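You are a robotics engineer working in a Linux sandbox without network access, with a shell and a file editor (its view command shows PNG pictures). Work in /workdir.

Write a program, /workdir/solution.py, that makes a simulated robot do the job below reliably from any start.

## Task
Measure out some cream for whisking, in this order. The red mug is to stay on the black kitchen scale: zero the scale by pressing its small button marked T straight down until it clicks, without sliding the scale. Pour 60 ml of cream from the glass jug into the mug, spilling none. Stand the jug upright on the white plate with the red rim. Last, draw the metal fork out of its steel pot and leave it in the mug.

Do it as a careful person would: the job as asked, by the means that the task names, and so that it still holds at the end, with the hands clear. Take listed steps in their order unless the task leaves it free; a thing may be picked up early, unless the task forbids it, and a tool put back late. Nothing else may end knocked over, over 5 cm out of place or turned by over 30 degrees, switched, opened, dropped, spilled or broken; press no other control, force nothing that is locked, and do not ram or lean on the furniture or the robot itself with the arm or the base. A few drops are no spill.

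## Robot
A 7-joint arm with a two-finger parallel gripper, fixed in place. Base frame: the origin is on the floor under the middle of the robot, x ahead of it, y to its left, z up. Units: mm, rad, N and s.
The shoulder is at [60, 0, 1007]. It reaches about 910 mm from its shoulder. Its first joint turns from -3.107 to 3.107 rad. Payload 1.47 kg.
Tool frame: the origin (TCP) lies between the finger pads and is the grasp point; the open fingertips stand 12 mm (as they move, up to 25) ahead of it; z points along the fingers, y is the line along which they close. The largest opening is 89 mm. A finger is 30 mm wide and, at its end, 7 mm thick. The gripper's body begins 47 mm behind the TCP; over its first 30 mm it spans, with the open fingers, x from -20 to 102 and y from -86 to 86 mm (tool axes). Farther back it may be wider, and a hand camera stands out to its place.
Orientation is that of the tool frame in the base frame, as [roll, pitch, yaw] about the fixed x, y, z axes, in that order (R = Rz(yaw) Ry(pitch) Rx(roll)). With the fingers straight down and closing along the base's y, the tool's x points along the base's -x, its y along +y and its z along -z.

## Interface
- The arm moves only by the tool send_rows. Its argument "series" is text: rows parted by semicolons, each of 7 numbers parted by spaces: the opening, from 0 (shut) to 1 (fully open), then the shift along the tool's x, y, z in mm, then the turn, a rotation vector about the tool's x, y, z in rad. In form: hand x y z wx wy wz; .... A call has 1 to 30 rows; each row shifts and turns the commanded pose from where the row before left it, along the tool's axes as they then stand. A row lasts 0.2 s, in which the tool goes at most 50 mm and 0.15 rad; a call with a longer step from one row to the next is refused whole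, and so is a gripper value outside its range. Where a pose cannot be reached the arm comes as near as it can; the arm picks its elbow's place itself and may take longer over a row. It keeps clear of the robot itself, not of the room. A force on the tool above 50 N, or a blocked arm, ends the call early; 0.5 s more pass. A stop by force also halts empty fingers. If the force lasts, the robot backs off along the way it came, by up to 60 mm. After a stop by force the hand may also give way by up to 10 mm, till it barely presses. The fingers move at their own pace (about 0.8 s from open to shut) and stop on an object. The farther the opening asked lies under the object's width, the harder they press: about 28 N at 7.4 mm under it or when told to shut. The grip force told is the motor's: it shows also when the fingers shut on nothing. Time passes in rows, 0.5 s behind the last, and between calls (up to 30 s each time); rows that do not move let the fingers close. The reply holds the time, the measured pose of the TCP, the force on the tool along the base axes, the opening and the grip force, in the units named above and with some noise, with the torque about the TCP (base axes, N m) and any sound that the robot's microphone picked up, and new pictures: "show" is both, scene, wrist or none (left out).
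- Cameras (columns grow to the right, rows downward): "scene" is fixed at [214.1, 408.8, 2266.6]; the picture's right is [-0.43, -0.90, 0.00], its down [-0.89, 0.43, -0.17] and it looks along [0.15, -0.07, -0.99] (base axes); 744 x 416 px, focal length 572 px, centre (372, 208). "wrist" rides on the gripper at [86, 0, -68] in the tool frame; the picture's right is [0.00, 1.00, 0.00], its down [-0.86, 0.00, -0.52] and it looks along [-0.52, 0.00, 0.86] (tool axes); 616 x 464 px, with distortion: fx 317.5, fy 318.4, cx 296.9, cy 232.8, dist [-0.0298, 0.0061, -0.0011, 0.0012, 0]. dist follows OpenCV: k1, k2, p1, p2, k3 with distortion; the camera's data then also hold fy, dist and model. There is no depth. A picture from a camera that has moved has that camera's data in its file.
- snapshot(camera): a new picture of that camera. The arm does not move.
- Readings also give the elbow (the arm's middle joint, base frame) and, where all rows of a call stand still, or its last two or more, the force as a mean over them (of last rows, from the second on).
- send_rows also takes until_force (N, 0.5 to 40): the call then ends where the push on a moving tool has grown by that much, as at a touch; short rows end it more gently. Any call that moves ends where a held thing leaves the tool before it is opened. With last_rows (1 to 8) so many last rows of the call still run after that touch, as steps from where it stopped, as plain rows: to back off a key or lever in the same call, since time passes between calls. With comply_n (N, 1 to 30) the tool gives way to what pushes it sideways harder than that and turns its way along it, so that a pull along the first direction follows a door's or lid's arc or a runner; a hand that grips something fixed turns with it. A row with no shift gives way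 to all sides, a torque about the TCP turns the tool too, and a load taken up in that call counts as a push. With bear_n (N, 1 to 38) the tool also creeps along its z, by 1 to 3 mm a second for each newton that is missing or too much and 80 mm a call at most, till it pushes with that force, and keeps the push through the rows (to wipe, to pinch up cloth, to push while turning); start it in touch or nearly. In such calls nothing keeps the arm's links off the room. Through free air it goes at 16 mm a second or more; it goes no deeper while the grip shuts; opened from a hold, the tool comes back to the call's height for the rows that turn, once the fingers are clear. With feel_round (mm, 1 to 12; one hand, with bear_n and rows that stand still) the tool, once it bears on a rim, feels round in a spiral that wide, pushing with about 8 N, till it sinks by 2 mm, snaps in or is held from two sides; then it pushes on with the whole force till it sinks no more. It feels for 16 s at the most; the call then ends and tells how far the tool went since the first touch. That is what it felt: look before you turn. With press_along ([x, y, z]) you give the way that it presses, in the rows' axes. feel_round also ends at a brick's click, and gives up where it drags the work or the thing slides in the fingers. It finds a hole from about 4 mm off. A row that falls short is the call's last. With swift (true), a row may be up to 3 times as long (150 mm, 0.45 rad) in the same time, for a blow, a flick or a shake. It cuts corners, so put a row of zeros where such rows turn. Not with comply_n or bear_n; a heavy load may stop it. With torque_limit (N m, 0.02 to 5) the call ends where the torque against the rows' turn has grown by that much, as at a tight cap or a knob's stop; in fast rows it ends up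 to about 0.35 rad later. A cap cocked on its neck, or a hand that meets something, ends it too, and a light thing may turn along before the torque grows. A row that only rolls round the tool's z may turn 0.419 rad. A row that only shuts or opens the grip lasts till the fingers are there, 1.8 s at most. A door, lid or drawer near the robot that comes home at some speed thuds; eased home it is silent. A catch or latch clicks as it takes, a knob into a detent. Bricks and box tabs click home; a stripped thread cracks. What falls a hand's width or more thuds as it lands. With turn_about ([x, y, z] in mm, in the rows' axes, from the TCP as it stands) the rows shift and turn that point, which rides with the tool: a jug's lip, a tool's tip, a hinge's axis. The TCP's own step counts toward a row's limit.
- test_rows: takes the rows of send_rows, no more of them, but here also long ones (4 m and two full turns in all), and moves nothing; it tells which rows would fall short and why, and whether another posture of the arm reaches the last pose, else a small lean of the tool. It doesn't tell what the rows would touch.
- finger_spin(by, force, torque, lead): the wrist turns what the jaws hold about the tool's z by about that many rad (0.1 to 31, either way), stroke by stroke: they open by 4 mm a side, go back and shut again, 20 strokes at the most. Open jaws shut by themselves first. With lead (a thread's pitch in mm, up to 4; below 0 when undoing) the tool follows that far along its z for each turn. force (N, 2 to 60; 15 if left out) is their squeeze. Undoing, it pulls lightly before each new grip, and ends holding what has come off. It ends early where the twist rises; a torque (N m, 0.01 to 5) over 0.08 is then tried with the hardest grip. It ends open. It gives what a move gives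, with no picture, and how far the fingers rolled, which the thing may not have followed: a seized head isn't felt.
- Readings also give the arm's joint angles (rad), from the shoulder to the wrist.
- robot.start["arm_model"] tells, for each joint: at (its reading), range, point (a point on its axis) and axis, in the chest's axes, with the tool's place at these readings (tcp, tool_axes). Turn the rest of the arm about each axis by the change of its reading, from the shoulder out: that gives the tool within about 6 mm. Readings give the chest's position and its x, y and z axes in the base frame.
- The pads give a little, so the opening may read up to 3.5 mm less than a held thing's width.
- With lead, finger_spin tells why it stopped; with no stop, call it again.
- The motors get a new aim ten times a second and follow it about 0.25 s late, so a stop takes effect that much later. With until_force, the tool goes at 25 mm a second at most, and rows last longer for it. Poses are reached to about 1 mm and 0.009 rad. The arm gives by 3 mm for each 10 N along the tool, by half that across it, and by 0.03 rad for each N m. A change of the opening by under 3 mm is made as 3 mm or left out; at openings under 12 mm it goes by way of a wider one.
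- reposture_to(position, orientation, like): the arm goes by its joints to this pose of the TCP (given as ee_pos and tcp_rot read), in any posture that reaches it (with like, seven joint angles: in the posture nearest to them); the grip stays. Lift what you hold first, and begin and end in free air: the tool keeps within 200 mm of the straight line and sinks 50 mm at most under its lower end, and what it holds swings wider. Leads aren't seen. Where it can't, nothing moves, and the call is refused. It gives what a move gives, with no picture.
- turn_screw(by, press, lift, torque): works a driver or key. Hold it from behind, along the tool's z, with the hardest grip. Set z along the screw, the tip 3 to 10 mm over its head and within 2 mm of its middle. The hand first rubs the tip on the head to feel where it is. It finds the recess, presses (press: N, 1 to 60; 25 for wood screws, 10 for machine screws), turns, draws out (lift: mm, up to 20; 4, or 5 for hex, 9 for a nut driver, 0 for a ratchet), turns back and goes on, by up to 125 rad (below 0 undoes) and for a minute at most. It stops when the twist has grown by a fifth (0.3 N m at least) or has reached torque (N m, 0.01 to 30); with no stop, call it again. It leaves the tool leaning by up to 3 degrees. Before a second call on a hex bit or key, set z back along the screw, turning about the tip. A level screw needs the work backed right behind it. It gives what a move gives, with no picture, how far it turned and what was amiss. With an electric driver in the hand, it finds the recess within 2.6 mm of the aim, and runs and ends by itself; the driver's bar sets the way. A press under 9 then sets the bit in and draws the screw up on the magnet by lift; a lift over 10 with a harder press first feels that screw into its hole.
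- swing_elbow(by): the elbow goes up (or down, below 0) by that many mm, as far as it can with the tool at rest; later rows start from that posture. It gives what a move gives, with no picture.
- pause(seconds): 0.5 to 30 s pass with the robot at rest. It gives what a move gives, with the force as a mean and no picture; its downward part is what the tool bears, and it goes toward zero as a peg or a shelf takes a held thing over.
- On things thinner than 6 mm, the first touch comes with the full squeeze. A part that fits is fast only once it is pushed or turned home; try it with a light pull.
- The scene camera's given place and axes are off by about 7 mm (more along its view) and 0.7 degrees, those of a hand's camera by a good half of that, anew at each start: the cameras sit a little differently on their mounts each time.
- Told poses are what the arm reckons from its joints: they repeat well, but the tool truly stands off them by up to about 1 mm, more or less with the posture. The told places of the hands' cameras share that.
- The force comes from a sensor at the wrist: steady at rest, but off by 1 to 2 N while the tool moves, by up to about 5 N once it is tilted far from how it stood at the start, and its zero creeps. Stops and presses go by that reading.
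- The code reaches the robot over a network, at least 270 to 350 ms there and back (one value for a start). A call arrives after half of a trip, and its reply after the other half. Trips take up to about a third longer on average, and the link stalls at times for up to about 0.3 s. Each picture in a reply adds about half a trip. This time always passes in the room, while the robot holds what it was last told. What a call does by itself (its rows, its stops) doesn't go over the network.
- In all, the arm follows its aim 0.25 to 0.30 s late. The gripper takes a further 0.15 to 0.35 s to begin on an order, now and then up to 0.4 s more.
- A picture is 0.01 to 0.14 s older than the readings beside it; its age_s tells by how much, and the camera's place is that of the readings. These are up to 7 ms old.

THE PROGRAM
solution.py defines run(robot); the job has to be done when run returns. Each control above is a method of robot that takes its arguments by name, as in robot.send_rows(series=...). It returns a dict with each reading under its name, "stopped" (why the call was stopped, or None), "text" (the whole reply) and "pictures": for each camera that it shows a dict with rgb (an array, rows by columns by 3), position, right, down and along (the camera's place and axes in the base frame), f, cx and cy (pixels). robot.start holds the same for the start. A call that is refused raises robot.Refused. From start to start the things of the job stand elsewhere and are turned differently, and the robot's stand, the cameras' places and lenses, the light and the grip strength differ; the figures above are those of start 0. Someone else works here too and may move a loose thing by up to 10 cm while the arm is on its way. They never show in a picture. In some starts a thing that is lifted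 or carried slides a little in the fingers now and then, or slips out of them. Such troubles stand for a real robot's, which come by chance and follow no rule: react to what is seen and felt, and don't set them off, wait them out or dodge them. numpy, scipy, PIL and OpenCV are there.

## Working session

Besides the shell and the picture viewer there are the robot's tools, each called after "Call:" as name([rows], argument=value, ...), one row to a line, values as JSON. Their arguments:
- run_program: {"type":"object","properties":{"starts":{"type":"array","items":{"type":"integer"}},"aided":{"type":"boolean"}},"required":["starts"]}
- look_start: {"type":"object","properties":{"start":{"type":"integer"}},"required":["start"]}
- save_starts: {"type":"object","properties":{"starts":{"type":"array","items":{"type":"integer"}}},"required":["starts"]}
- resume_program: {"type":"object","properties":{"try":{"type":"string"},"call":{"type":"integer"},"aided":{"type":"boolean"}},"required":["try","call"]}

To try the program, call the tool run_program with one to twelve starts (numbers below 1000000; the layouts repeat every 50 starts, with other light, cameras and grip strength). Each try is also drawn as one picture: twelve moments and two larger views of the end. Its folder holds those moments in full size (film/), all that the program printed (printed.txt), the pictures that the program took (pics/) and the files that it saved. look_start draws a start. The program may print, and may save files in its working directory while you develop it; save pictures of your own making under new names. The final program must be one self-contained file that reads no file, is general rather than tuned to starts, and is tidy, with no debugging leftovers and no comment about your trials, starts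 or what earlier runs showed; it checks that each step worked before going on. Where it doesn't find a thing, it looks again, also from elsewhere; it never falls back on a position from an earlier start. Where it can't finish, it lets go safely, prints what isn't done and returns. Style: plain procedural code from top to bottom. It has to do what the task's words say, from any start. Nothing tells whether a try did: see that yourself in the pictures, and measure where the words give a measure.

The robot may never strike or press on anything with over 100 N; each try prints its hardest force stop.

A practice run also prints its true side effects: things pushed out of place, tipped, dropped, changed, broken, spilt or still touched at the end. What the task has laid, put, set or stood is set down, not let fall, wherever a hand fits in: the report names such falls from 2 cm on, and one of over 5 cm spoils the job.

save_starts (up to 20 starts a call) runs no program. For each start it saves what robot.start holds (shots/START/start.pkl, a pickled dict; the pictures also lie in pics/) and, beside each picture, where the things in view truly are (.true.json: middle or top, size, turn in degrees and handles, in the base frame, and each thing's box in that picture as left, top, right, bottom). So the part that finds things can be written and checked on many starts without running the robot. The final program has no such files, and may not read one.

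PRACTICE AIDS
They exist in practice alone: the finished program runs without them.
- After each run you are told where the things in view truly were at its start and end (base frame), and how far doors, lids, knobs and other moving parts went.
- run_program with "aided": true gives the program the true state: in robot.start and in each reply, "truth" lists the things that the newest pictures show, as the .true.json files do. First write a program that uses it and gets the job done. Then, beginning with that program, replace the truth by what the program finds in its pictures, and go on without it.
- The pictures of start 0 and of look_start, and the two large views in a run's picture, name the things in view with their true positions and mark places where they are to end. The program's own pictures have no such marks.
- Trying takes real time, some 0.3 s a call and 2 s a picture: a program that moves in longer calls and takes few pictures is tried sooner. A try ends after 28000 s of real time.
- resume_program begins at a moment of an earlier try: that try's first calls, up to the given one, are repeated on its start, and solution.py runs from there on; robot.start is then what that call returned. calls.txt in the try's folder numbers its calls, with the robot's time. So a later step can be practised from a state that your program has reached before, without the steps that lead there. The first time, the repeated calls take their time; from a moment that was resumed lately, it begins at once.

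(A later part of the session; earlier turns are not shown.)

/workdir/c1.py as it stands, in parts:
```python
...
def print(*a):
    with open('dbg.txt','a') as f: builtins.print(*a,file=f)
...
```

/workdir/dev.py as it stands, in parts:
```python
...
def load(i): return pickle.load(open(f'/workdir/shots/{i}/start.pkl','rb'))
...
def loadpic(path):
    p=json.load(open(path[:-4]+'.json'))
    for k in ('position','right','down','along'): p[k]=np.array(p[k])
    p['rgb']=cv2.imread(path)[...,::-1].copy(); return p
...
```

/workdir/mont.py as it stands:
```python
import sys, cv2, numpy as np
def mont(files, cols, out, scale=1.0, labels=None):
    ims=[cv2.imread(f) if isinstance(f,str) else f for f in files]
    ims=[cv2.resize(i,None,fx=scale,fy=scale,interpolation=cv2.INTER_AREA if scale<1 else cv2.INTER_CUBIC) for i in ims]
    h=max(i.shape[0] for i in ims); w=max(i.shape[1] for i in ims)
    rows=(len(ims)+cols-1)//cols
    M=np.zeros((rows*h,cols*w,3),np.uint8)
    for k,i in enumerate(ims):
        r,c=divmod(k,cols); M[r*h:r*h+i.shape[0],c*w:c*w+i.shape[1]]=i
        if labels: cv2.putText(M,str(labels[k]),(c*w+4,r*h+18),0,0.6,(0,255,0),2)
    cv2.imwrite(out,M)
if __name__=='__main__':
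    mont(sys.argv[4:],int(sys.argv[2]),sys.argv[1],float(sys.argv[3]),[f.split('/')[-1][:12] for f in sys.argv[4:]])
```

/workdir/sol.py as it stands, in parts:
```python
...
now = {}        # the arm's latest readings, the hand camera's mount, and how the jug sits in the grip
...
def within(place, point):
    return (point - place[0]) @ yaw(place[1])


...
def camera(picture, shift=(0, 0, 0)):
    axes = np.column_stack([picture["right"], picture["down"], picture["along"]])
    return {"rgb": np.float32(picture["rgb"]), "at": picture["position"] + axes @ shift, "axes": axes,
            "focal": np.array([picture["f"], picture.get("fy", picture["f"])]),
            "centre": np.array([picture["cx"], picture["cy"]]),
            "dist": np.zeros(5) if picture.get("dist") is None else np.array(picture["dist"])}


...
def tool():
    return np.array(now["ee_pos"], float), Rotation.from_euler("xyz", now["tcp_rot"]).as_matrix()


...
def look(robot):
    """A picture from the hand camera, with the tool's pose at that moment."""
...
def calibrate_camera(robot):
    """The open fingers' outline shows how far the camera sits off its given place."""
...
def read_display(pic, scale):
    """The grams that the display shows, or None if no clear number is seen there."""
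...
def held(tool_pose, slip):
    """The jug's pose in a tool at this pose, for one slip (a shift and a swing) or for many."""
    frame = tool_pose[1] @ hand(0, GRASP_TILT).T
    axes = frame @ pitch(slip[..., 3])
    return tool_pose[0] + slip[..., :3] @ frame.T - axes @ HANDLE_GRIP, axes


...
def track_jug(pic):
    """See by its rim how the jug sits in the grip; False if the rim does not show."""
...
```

```bash
cd /workdir && cat > off.py <<'E'
import glob,re,sys,cv2,numpy as np,sol as S,dev
st=dev.load(0)
def setup(d):
    F=sorted(glob.glob(d+'/pics/*_wrist.png'))
    S.now.update(st,slip=np.zeros(4),camera_shift=np.zeros(3))
    point,axes=S.tool(); w=S.camera(st['pictures']['wrist'])
    S.now.update(camera_at=(w['at']-point)@axes,camera_axes=axes.T@w['axes'])
    class R:
        def snapshot(s,camera): return {'pictures':{'wrist':dev.loadpic(F[s.n])}}
    r=R(); r.n=2; S.now['gripper_width']=88.5; S.calibrate_camera(r); S.now['gripper_width']=11.6
    T=[float(l.split()[1]) for l in open(d+'/calls.txt') if 'snapshot' in l]
    return r,F,[0]+T
if __name__=='__main__':
    d=sys.argv[1]; scale=(np.array(eval(sys.argv[2]),float),float(sys.argv[3])*S.DEG)
    r,F,T=setup(d)
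    for n in range(int(sys.argv[4]),int(sys.argv[5])):
        r.n=n; pic=S.look(r); ok=S.track_jug(pic); foot,ax=S.held(pic['tool'],S.now['slip'])
        print(n,T[n],ok,np.round(S.now['slip']/[1,1,1,S.DEG],1),'tcpK',S.within(scale,pic['tool'][0]).round(),'tilt %.0f'%np.degrees(np.arccos(ax[2,2])),'toeK',S.within(scale,foot+39*ax[:,0]).round(),'g',S.read_display(pic,scale))
        if not ok: S.now['slip']=np.zeros(4)
E
python off.py runs/037_start94 396,339,870 -45 17 40 & python off.py runs/037_start124 470,10,870 -90 44 54 > tmp/o124.txt; wait; echo; cat tmp/o124.txt; sed -n '108,135p' runs/037_start124/calls.txt | tr '\n' ';'
```

```text
17 77.5 True [ 34.   -1.2 -22.2   6.3] tcpK [-213.  -95.  120.] tilt 7 toeK [-151.   24.  -13.] g 0
18 83.2 True [ 12.2   0.3 -31.    2.2] tcpK [-195.  -62.   97.] tilt 2 toeK [-140.   45.  -37.] g None
19 85.5 True [  9.4   1.4 -25.1   4.3] tcpK [-195.  -62.  124.] tilt 4 toeK [-145.   40.   -8.] g 0
20 88.4 True [ -7.3  -1.  -24.1  45.2] tcpK [-196.  -62.  186.] tilt 45 toeK [-192.  -60.   13.] g 0
21 101.5 True [ -7.2  -1.5 -27.8  40.9] tcpK [-157.   16.  166.] tilt 61 toeK [-178.  -26.   -4.] g 0
22 122.4 True [  4.6   1.5 -18.8  71.8] tcpK [ 100. -102.  395.] tilt 96 toeK [  98. -216.  275.] g 0
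23 124.8 True [23.5  3.1 20.5 49.3] tcpK [ -0. -51. 392.] tilt 67 toeK [ -4. -70. 263.] g 0
24 128.4 False [23.5  3.1 20.5 49.3] tcpK [  1. -82. 254.] tilt 73 toeK [  -3. -114.  128.] g 0
25 132.2 True [-14.8  -9.5 -15.4   4.4] tcpK [-180.  -91.  394.] tilt 29 toeK [-170.  -60.  246.] g 0
26 134.9 False [-14.8  -9.5 -15.4   4.4] tcpK [-165.  -41.  234.] tilt 28 toeK [-156.   -9.   86.] g None
27 136.9 False [0. 0. 0. 0.] tcpK [-246.  -43.  235.] tilt 24 toeK [-246.   19.   99.] g 0
28 139.2 True [ 9.9 -4.4 44.6 42.2] tcpK [-66. -43. 235.] tilt 66 toeK [-62. -61. 129.] g 0
29 143.7 False [ 9.9 -4.4 44.6 42.2] tcpK [-221. -112.  164.] tilt 42 toeK [-205.  -91.   61.] g 0
30 145.7 False [0. 0. 0. 0.] tcpK [-214. -100.  120.] tilt 0 toeK [-164.   -1.   21.] g 0
31 151.6 True [-0.1 -0.1  2.6  0.3] tcpK [-197.  -67.   95.] tilt 0 toeK [-148.   33.   -2.] g None
32 154.0 True [ 0.3 -0.1  2.2  0.1] tcpK [-196.  -66.  121.] tilt 0 toeK [-146.   35.   26.] g 0
33 156.9 True [-0.  -0.   2.4  0.2] tcpK [-198.  -68.  182.] tilt 0 toeK [-149.   33.   87.] g 0
34 166.8 True [-0.2 -0.2  2.8  0.5] tcpK [-79. -74. 199.] tilt 47 toeK [-111.  -29.   63.] g 0
35 168.9 True [-0.2 -0.2  2.9  0.6] tcpK [-77. -73. 200.] tilt 49 toeK [-113.  -30.   64.] g 0
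36 170.9 True [-0.1 -0.2  2.8  0.5] tcpK [-76. -72. 202.] tilt 50 toeK [-114.  -30.   66.] g 0
37 173.0 True [-0.  -0.2  2.7  0.5] tcpK [-75. -71. 203.] tilt 51 toeK [-116.  -31.   67.] g 0
38 175.2 True [-0.  -0.3  2.5  0.3] tcpK [-73. -70. 204.] tilt 53 toeK [-117.  -32.   69.] g 0
39 177.2 True [ 0.1 -0.4  2.3  0.2] tcpK [-72. -69. 206.] tilt 54 toeK [-119.  -33.   70.] g 0

44 149.2 True [ 4.2 -3.1 -1.8  1.3] tcpK [-70. -67. 210.] tilt 56 toeK [-121.  -34.   69.] g 56
45 153.5 True [ 4.4 -3.3 -2.3  1.1] tcpK [-60. -60. 218.] tilt 64 toeK [-127.  -39.   81.] g 56
46 155.5 True [ 4.5 -3.2 -2.4  1. ] tcpK [-60. -60. 218.] tilt 64 toeK [-128.  -38.   82.] g 56
47 157.6 True [ 4.  -3.3 -1.5  1.8] tcpK [-59. -60. 218.] tilt 65 toeK [-128.  -40.   83.] g 56
48 159.5 True [ 3.9 -3.3 -1.4  1.8] tcpK [-59. -60. 218.] tilt 65 toeK [-128.  -40.   83.] g 58
49 161.5 True [ 4.3 -3.3 -2.   1.3] tcpK [-59. -60. 218.] tilt 65 toeK [-128.  -39.   82.] g 59
50 164.3 True [ 4.5 -3.2 -2.3  1. ] tcpK [-70. -66. 212.] tilt 56 toeK [-121.  -34.   70.] g 60
51 168.0 True [ 5.2 -2.9 -3.5  0.6] tcpK [-146. -115.  159.] tilt 21 toeK [-125.  -36.   27.] g 60
52 168.7 True [ 4.3 -3.3 -3.   0.7] tcpK [-146. -115.  159.] tilt 21 toeK [-125.  -37.   28.] g 60
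53 181.4 True [ -9.5   9.3 -75.5  81.1] tcpK [ 97. -99. 396.] tilt 105 toeK [  87. -263.  249.] g 61
108 153.1 s send_rows;109 153.5 s snapshot;110 155.2 s send_rows;111 155.5 s snapshot;112 157.2 s send_rows;113 157.6 s snapshot;114 159.2 s send_rows;115 159.5 s snapshot;116 161.2 s send_rows;117 161.5 s snapshot;118 164.0 s send_rows;119 164.3 s snapshot;120 167.7 s send_rows;121 168.0 s snapshot;122 168.7 s snapshot;123 171.9 s send_rows;124 174.2 s send_rows;125 175.9 s send_rows;126 178.6 s reposture_to;127 181.1 s send_rows;128 181.4 s snapshot;129 183.3 s reposture_to;130 183.7 s snapshot;131 187.2 s send_rows;132 187.5 s snapshot;133 189.2 s send_rows;134 190.9 s reposture_to;135 191.3 s snapshot;
```

View /workdir/runs/037_start124/film.png

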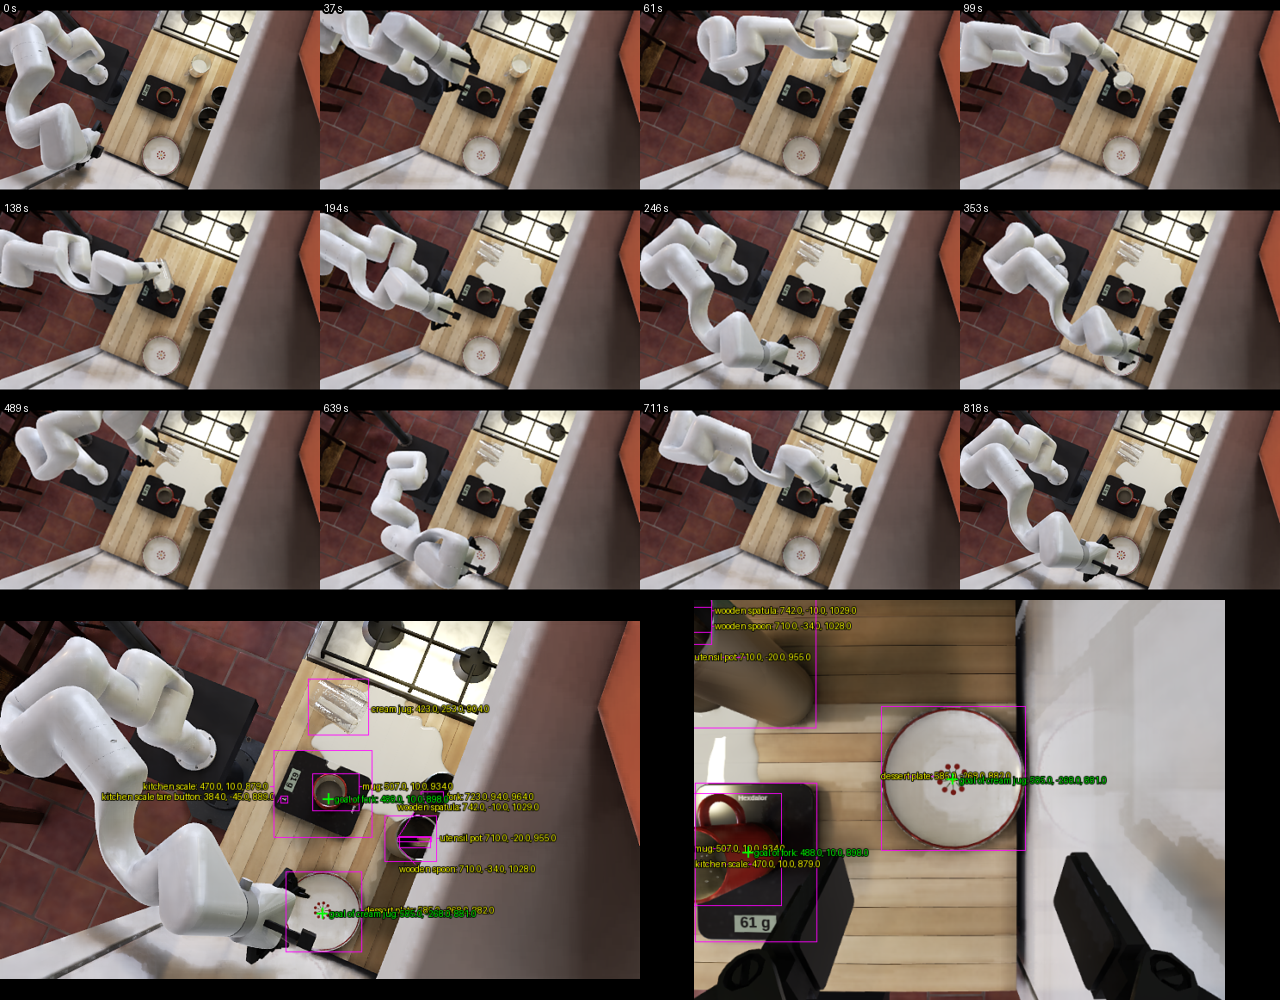

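View /workdir/runs/037_start94/film.png

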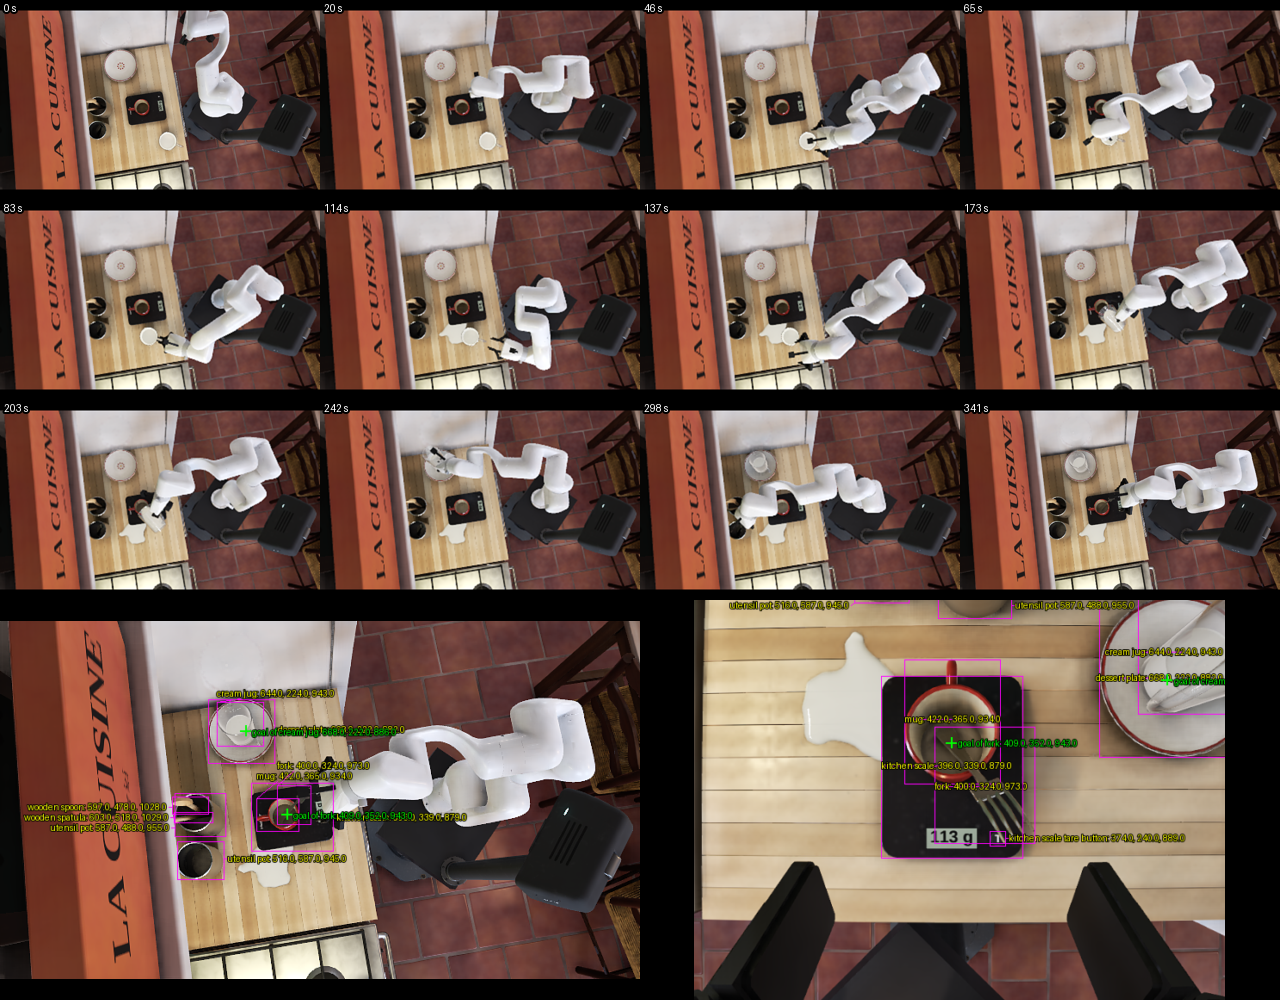

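```bash
cd /workdir && python - <<'E'
import glob,json,numpy as np,sol as S
from mont import mont
F=sorted(glob.glob('runs/037_start94/pics/*_wrist.png'))
G=sorted(glob.glob('runs/037_start124/pics/*_wrist.png'))
mont([F[19],F[20],F[21],G[52]],4,'tmp/m.png',0.62,['94 p19','94 p20','94 p21','124 p52'])
scale=(np.array([470,10,870.]),-90*S.DEG)
P=np.array([S.within(scale,np.array(json.load(open(g[:-4]+'.json'))['position'])) for g in G[53:]]).round()
print(sorted({tuple((p//10*10).astype(int).tolist()) for p in P if p[2]<400 and (p[0]>200 or p[1]>120)}))
E
cat runs/037_start124/printed.txt | head -5; grep -vc "send_rows\|snapshot\|reposture_to" runs/037_start124/calls.txt; grep -v "s send_rows$\|s snapshot$\|s reposture_to$" runs/037_start124/calls.txt | head
```

```text
[(-50, 160, 330), (-50, 160, 340), (200, 180, 330), (210, 110, 340), (270, 110, 340)]
Poured 60 g of cream.
While trying to stand the jug on the plate: the hand was stopped on its way.
While trying to stand the jug on the plate: the jug is not to be seen.
While trying to stand the jug on the plate: the jug is not to be seen.
While trying to stand the jug on the plate: the jug is not to be seen.
0
```

View /workdir/tmp/m.png

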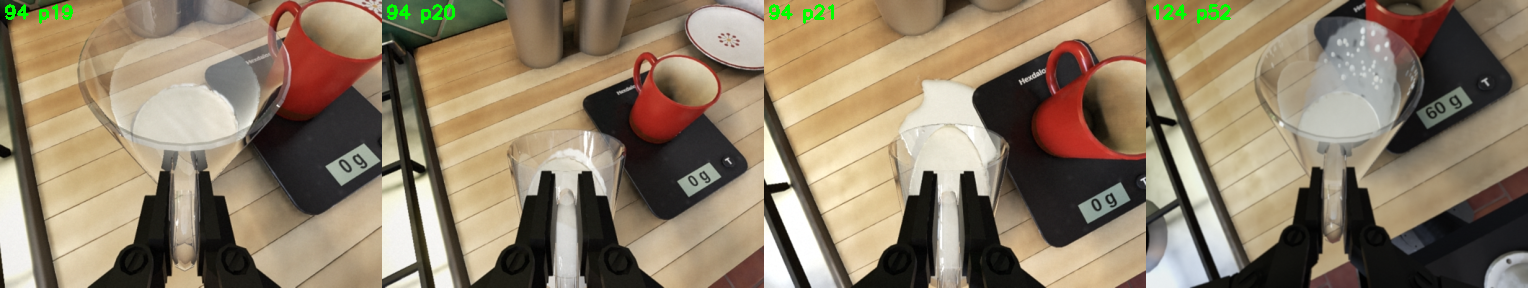

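```bash
cd /workdir && cmp sol.py solution.py; wc -l sol.py; sed -n 1,420p sol.py
```

```text
1112 sol.py
"""Zero the scale, pour 60 ml of cream into the mug, stand the jug on the plate, put the fork in the mug.

Things are found by fitting their outlines to the edges in the hand camera's pictures, and the
cream is measured by reading the scale's display. Lengths are in mm, angles in rad.
A place is a pair (point on the counter, heading); a pose is a pair (point, axes).
"""
import cv2
import numpy as np
from scipy.spatial.transform import Rotation

DEG = np.pi / 180
UP = np.array([0.0, 0.0, 1.0])
OPEN = 89.0
SHOULDER = np.array([60.0, 0.0, 1007.0])

WANTED = 60.0                               # grams; cream weighs 1 g per ml
GRAMS_PER_DEGREE = 12.0                     # what one more degree of tilt lets out of the jug

# The scale's axes: x to the right along its display, y away from it, z up from the counter.
DISPLAY = np.array([0.0, -85.4, 18.3])
BUTTON = np.array([54.5, -86.0, 21.0])
MUG_TOP = 110.0
PLATE_WELL = 8.0
PLATE_REACH = 84.0                          # within this of the plate's middle, nothing can be in the way
PLATE_SLACK = 15.0                          # a jug whose rim is farther off that middle may lean on the slope

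# The jug's axes: z up from the middle of its foot, x away from its handle.
JUG_RADIUS, JUG_TOP, JUG_FOOT = 46.0, 130.0, 39.0
HANDLE_GRIP = np.array([-73.0, 0.0, 98.5])  # here the fingertips bear on the wall, so the jug cannot swing
GRASP_TILT = 55 * DEG
CARRY_TILT = 20 * DEG                       # leaning forward eases the jug's twist on the pads
POUR_HEADING = 32 * DEG                     # from the scale's x axis
POUR_ROLL = 30 * DEG                        # pouring a little over the side leaves the display in view

FORK_LENGTH = 195.0
POT_TOP = 150.0
POT = 40.0, 7.0, 152.0                      # a vessel, as the fork feels it: its bore's radius, floor and top
MUG = 35.0, 25.0, 112.0

DIGIT_PITCH = 11.12
DIGITS = """
..++#+... ...+++... ..++#++.. ..++#+... ....+++.. .+++++++. ...++++.. ++++++++. ..+++++.. ..++#+...
.+#####.. ..####... .+#####+. .######+. ....###.. .######+. .+#####+. +#######. .######+. .######..
.##+.+#+. .##+##... +##+.+##. +##..+##. ...+###.. .##...... .##+.+##. .....+##. +##..+##. +##..+##.
+##...##. .+.+##... .++...##. .+...+##. ..+#+##.. .##...... .##...... .....##+. +##...##. +#+...##.
+##...##. ...+##... .....+##. .....+#+. ..##.##.. .##+##+.. +#+.++... ....+#+.. .##+.+#+. +#+...##.
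+#+...##. ...+##... ....+##+. ...###+.. .+#..##.. +#######. +######+. ....##... ..####+.. +##..+##.
+#+...##. ...+##... ...+##+.. ...+###+. +#+..##.. .++..+##. +##+.+##. ...+#+... .##++##+. .#######.
+##...##. ...+##... ..+##+... .....+##. ##+++##+. ......##+ +##...##+ ...##.... +##...##. ..+++.##.
.##...##. ...+##... .+##..... +++...##. ######### .+....##+ +##...##. ..+##.... +#+...##+ ......##.
.##+.+#+. ...+##... +##+..... +##..+##. .....##+. +##..+##. .##+.+##. ..+#+.... +##...##. .##..##+.
.+#####.. .#######+ +#######. .######+. .....##.. .######+. .+#####+. ..##+.... .######+. .+#####..
...+++... .+++++++. ++++++++. ..+++++.. .....++.. ..++++... ...++++.. ..+++.... ..++#++.. ..++++...
"""

now = {}        # the arm's latest readings, the hand camera's mount, and how the jug sits in the grip


class Trouble(Exception):
    """A step did not come out as it should."""


def require(condition, complaint):
    if not condition:
        raise Trouble(complaint)


# ---------------------------------------------------------------- geometry

def yaw(angle):
    return Rotation.from_rotvec(np.multiply.outer(angle, UP)).as_matrix()


def pitch(angle):
    return Rotation.from_rotvec(np.multiply.outer(angle, [0.0, 1.0, 0.0])).as_matrix()


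def wrap(angle):
    return (angle + np.pi) % (2 * np.pi) - np.pi


def unit(vector):
    return vector / np.linalg.norm(vector, axis=-1, keepdims=True)


def bearing(point, origin=SHOULDER):
    return np.arctan2(point[1] - origin[1], point[0] - origin[0])


def beside(place, offset):
    return place[0] + yaw(place[1]) @ offset


def within(place, point):
    return (point - place[0]) @ yaw(place[1])


def hand(heading, tilt):
    """Tool axes with the fingers swung up from straight down by tilt, the camera in front."""
    return yaw(heading) @ pitch(-tilt) @ np.diag([1.0, -1.0, -1.0])


def chain(corners, pieces):
    """An outline through these corners, as short segments. Its brighter side is on the left."""
    corners = np.array(corners, float)
    points = np.linspace(corners[:-1], corners[1:], pieces + 1, axis=1)
    return np.stack([points[:, :-1], points[:, 1:]], 2).reshape(-1, 2, 3)


def ring(radius, height, pieces=48):
    return chain(yaw(np.linspace(0, 2 * np.pi, pieces + 1)) @ [radius / np.cos(np.pi / pieces), 0, height], 1)


def oblong(middle, x, y, pieces):
    return chain([[-x, -y, 0], [x, -y, 0], [x, y, 0], [-x, y, 0], [-x, -y, 0]], pieces) + middle


def put(outline, points, axes=None):
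    """The outline at one pose or at many."""
    if axes is not None:
        outline = outline @ np.swapaxes(axes, -1, -2)[..., None, :, :]
    return outline + points[..., None, None, :]


def level(xy):
    return np.concatenate([xy[..., :2], 0 * xy[..., :1]], -1)


def grid(place, xs, ys, step):
    x, y = np.meshgrid(np.arange(*xs, step), np.arange(*ys, step))
    return np.column_stack([x.ravel(), y.ravel(), 0 * x.ravel()]) @ yaw(place[1]).T + place[0]


def peaks(points, marks, count, apart):
    found = []
    for k in np.argsort(-marks):
        if len(found) < count and all(np.linalg.norm(points[k] - other) > apart for other in found):
            found.append(points[k])
    return found


# ---------------------------------------------------------------- pictures and outline fitting

def camera(picture, shift=(0, 0, 0)):
    axes = np.column_stack([picture["right"], picture["down"], picture["along"]])
    return {"rgb": np.float32(picture["rgb"]), "at": picture["position"] + axes @ shift, "axes": axes,
            "focal": np.array([picture["f"], picture.get("fy", picture["f"])]),
            "centre": np.array([picture["cx"], picture["cy"]]),
            "dist": np.zeros(5) if picture.get("dist") is None else np.array(picture["dist"])}


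def project(pic, points):
    local = np.float32((points - pic["at"]) @ pic["axes"])
    depth = np.maximum(local[..., 2], 1)
    x, y = np.clip(local[..., 0] / depth, -2, 2), np.clip(local[..., 1] / depth, -2, 2)
    k1, k2, p1, p2, _ = np.float32(pic["dist"])
    r2 = x * x + y * y
    gain = 1 + r2 * (k1 + r2 * k2) + 2 * (p1 * y + p2 * x)
    return np.stack([x * gain + p2 * r2, y * gain + p1 * r2], -1) * pic["focal"] + pic["centre"]


def probe(image, pixels):
    values = cv2.remap(image, np.float32(pixels).reshape(-1, pixels.shape[-2], 2), None, cv2.INTER_LINEAR)
    return values.reshape(pixels.shape[:-1] + image.shape[2:])


def smooth(image, pixels):
    return cv2.GaussianBlur(image, (0, 0), pixels)


def edges(channel, faint, blur=0.8, either_way=False):
    """The directions of a channel's edges; those under `faint` levels a pixel count for little."""
    channel = smooth(channel, 0.7)
    slope = (cv2.Sobel(channel, -1, 1, 0) + 1j * cv2.Sobel(channel, -1, 0, 1)) / 8
    power = 2 if either_way else 1
    slope = (slope / np.hypot(abs(slope), faint)) ** power
    return smooth(np.float32(np.dstack([slope.real, slope.imag])), blur), power


def support(pic, field, outline):
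    """How well each segment of the outline lies on an edge, from -1 to 1."""
    directions, power = field
    ends = project(pic, outline)
    along = ends[..., 1, :] - ends[..., 0, :]
    normal = along[..., 1] - 1j * along[..., 0]
    normal = (normal / (abs(normal) + 1e-9)) ** power
    found = probe(directions, (ends[..., 0, :] + ends[..., 1, :]) / 2)
    return found[..., 0] * normal.real + found[..., 1] * normal.imag


def search(mark, slack, first=1200, rounds=10):
    """The offsets, about within the slack, that get the best mark, and that mark."""
    chance = np.random.default_rng(0)
    tries = chance.uniform(-1, 1, (first, len(slack))) * slack
    tries[0] = 0
    marks = mark(tries)
    for _ in range(rounds):
        keep = np.argsort(-marks)[:20]
        best = tries[keep]
        more = best[chance.integers(0, 8, 150)] + chance.normal(size=(150, 20)) @ (best - best.mean(0)) / 6
        tries, marks = np.vstack([best, more]), np.concatenate([marks[keep], mark(more)])
    return tries[np.argmax(marks)], marks.max()


def slide(pic, field, outline, guess, slack):
    """Where on the counter, near the guess, the outline fits best, and how well."""
    shift, mark = search(lambda x: support(pic, field, put(outline, guess + level(x))).mean(-1), [slack, slack],
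                         first=int(200 + slack ** 2))
    return guess + level(shift), mark


def redness(pic):
    red, green = pic["rgb"][..., 0], pic["rgb"][..., 1]
    return 200 * (red - green) / (red + green + 20)


def glass_edges(pic):
    return edges(pic["rgb"][..., 2], 2, either_way=True)


# ---------------------------------------------------------------- the arm

def tool():
    return np.array(now["ee_pos"], float), Rotation.from_euler("xyz", now["tcp_rot"]).as_matrix()


def steer(robot, way, opening, mm=45, rad=0.13, rest=0, start=None, **options):
    """Send the tool through the poses of the way, in rows of at most mm and rad. True unless stopped."""
    point, axes = start or tool()
    rows = []
    for next_point, next_axes in way:
        shift, turn = next_point - point, Rotation.from_matrix(axes.T @ next_axes).as_rotvec()
        count = int(max(np.linalg.norm(shift) / mm, np.linalg.norm(turn) / rad)) + 1
        for k in range(count):
            rows.append([*shift @ axes @ Rotation.from_rotvec(turn * k / count).as_matrix() / count, *turn / count])
        point, axes = next_point, next_axes
    rows += [[0] * 6] * rest
    for k in range(0, len(rows), 30):
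        series = "; ".join("%.3f %.2f %.2f %.2f %.5f %.5f %.5f" % (opening / OPEN, *row) for row in rows[k:k + 30])
        now["heard"] = None
        now.update(robot.send_rows(series=series, **options))
        if now["stopped"]:
            return False
    return True


def arrived(pose):
    point, axes = tool()
    return np.linalg.norm(point - pose[0]) < 12 and Rotation.from_matrix(axes.T @ pose[1]).magnitude() < 0.08


def move(robot, way, opening, **options):
    """Steer through free air, and make sure of arriving."""
    require(steer(robot, way, opening, **options), "the hand was stopped on its way")
    require(arrived(way[-1]), "a pose is out of reach")


def approach(robot, pose, opening, slack, force):
    """Go slowly up to a thing; a touch may end the way within the slack of its end."""
    steer(robot, [pose], opening, mm=8, until_force=force)
    require(np.linalg.norm(tool()[0] - pose[0]) < slack, "the fingers' way is blocked")


def fingers_to(robot, opening):
    steer(robot, [], opening, rest=4)
    return now["gripper_width"]


def in_reach(point, axes):
    return np.linalg.norm(point - 290 * axes[:, 2] - SHOULDER) < 690


def viewpoint(eye, heading, ahead=0.0):
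    """The tool's pose that has the camera at the eye, looking down or by an angle ahead."""
    axes = hand(heading, 31 * DEG + ahead)
    return eye - axes @ now["camera_at"], axes


def straighten_arm(robot, pose):
    """Go to a pose near by with the elbow up and the wrist unwound, which leaves the joints most room."""
    try:
        now.update(robot.reposture_to(position=pose[0].tolist(),
                                      orientation=Rotation.from_matrix(pose[1]).as_euler("xyz").tolist(),
                                      like=[float(bearing(pose[0])), -0.55, 0, 1.95, 0, 1.1, 0]))
    except robot.Refused:
        move(robot, [pose], now["gripper_width"])


def look(robot):
    """A picture from the hand camera, with the tool's pose at that moment."""
    picture = robot.snapshot(camera="wrist")["pictures"]["wrist"]
    pic = camera(picture, now["camera_shift"])
    axes = Rotation.from_matrix(pic["axes"] @ now["camera_axes"].T).as_matrix()
    pic["tool"] = picture["position"] - axes @ now["camera_at"], axes
    return pic


def look_from(robot, eye, heading, ahead=0.0, opening=OPEN):
    move(robot, [viewpoint(eye, heading, ahead)], opening)
    return look(robot)


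def overview(robot, place, offset, ahead=0.0):
    """Rise clear of everything and look at the counter from this offset to the place."""
    pose = viewpoint(beside(place, offset), place[1] + 90 * DEG, ahead)
    point, axes = tool()
    clear = min(pose[0][2], place[0][2] + 280)
    if point[2] < clear - 10:
        steer(robot, [(np.array([point[0], point[1], clear]), axes)], now["gripper_width"])
    straighten_arm(robot, pose)
    if now["gripper_width"] < OPEN - 3:
        fingers_to(robot, OPEN)
    return look(robot)


def calibrate_camera(robot):
    """The open fingers' outline shows how far the camera sits off its given place."""
    pic = look(robot)
    y = now["gripper_width"] / 2
    finger = np.vstack([chain([[15, y + 3, 11.7], [15, y + 6, 11.7]], 2),
                        chain([[-10, y, 11.2], [10, y, 11.2]], 6),
                        chain([[-14.2, y, -12], [-14.2, y, 6]], 6),
                        chain([[15, y + 7.6, 10], [15, y + 7.6, 0]], 4),
                        chain([[15, y + 8.8, -7], [15, y + 8.8, -22]], 6)])
    both = put(np.vstack([finger, finger[:, ::-1] * [1, -1, 1]]), *pic["tool"])
    field = edges(pic["rgb"][..., 1], 12)
    shift, mark = search(lambda x: support(pic, field, put(both, -x @ pic["axes"].T)).mean(-1), [8, 8, 13], 6000, 14)
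    require(mark > 0.35, "the fingers do not show clearly enough to place the camera")
    now["camera_shift"] = now["camera_shift"] + shift


# ---------------------------------------------------------------- the scale and the mug

def display_outline():
    return oblong(DISPLAY, 30.3, 12.3, 6)


def fit_scale(pic, guess, slack):
    """Fit display and body; slack holds mm sideways, the share of the distance, and the turn."""
    field = edges(pic["rgb"][..., 1], 20)
    outline = np.vstack([display_outline(), oblong([0, 0, 17], 84.5, 109.3, 6)[:, ::-1]])
    display = beside(guess, DISPLAY)

    def poses(x):
        axes = yaw(guess[1] + x[..., 3])
        return display + level(x) + (display - pic["at"]) * x[..., 2:3] - axes @ DISPLAY, axes

    x, mark = search(lambda x: support(pic, field, put(outline, *poses(x))).mean(-1), [slack[0], *slack], rounds=14)
    return (poses(x)[0], guess[1] + x[3]), mark


def spot_scale(pic):
    """The scale's place, found by its display, a light oblong on black, or None."""
    green = smooth(pic["rgb"][..., 1], 0.6)
    guesses = []
    for threshold in (110, 80, 140, 55):
        for contour in cv2.findContours(np.uint8(green > threshold), cv2.RETR_LIST, cv2.CHAIN_APPROX_SIMPLE)[0]:
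            if cv2.contourArea(contour) < 80:
                continue
            flat = cv2.undistortPoints(np.float32((contour - pic["centre"]) / pic["focal"]), np.eye(3), pic["dist"])
            rays = np.insert(flat[:, 0], 2, 1, axis=1) @ pic["axes"].T
            if rays[:, 2].max() > -0.2:
                continue
            cast = np.float32(1000 * rays[:, :2] / -rays[:, 2:])
            middle, (length, width), angle = cv2.minAreaRect(cast)
            if length < width:
                length, width, angle = width, length, angle + 90
            if not 1.8 * width < length < 3.3 * width or cv2.contourArea(cast) < 0.6 * length * width:
                continue
            display = pic["at"] + np.array([*middle, -1000]) * 60 / length
            for heading in (angle * DEG, angle * DEG + np.pi):
                guess = display - yaw(heading) @ DISPLAY, heading
                body = project(pic, put(oblong([0, 0, 18], 72, 80, 5), guess[0], yaw(heading))[:, 0])
                known = any(np.linalg.norm(level(guess[0] - other[0])) < 40 for other in guesses)
                if 0 < np.median(probe(green, body)) < threshold and not known:
                    guesses.append(guess)
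    fits = [fit_scale(pic, guess, [3, 0.08, 4 * DEG]) for guess in guesses[:24]]
    scale, mark = max(fits, key=lambda fit: fit[1], default=(None, 0))
    return scale if mark > 0.5 else None


def read_display(pic, scale):
    """The grams that the display shows, or None if no clear number is seen there."""
    green = np.ascontiguousarray(pic["rgb"][..., 1])
    axes = yaw(scale[1])
    at, mark = slide(pic, edges(green, 30), display_outline() @ axes.T, scale[0], 10)
    if mark < 0.5:
        return None
    rows = [line.split() for line in DIGITS.strip().splitlines()]
    glyphs = [np.float32([["#+.".index(dot) for dot in row[digit]] for row in rows]) for digit in range(10)]
    glyphs = [smooth(cv2.resize(glyph, None, fx=3, fy=3), 1.0) for glyph in glyphs]
    x, y = np.meshgrid(np.arange(-16, 17), np.arange(20.5, -21, -1))
    cell = np.dstack([x, y, 0 * x]) * DIGIT_PITCH / 27 + DISPLAY + [0, 2.1, 0]
    for count in (3, 2, 1):
        number = ""
        for k in range(count):
            middle = (k - (count - 1) / 2 - 0.8) * DIGIT_PITCH
            patch = probe(green, project(pic, (cell + [middle, 0, 0]) @ axes.T + at))
            marks = [cv2.matchTemplate(patch, glyph, cv2.TM_CCOEFF_NORMED).max() for glyph in glyphs]
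            if max(marks) > 0.75:
                number += str(np.argmax(marks))
        if len(number) == count:
            return int(number)
    return None


def find_scale(robot):
    """Find the scale roughly, in the first pictures or by looking round, and calibrate the camera over it."""
    scale = None
    for picture in robot.start["pictures"].values():
        scale = scale or spot_scale(camera(picture))
    point, axes = tool()
    heading = bearing(scale[0] if scale else point)
    lookout = SHOULDER + yaw(heading) @ [380, 0, 270]
    steer(robot, [(lookout, axes)], OPEN)
    for pan in (0, -45, 45, -90, 90):
        if scale is None:
            straighten_arm(robot, (lookout, hand(heading + pan * DEG, 40 * DEG)))
            scale = spot_scale(look(robot))
    require(scale, "the scale is not to be seen")
```

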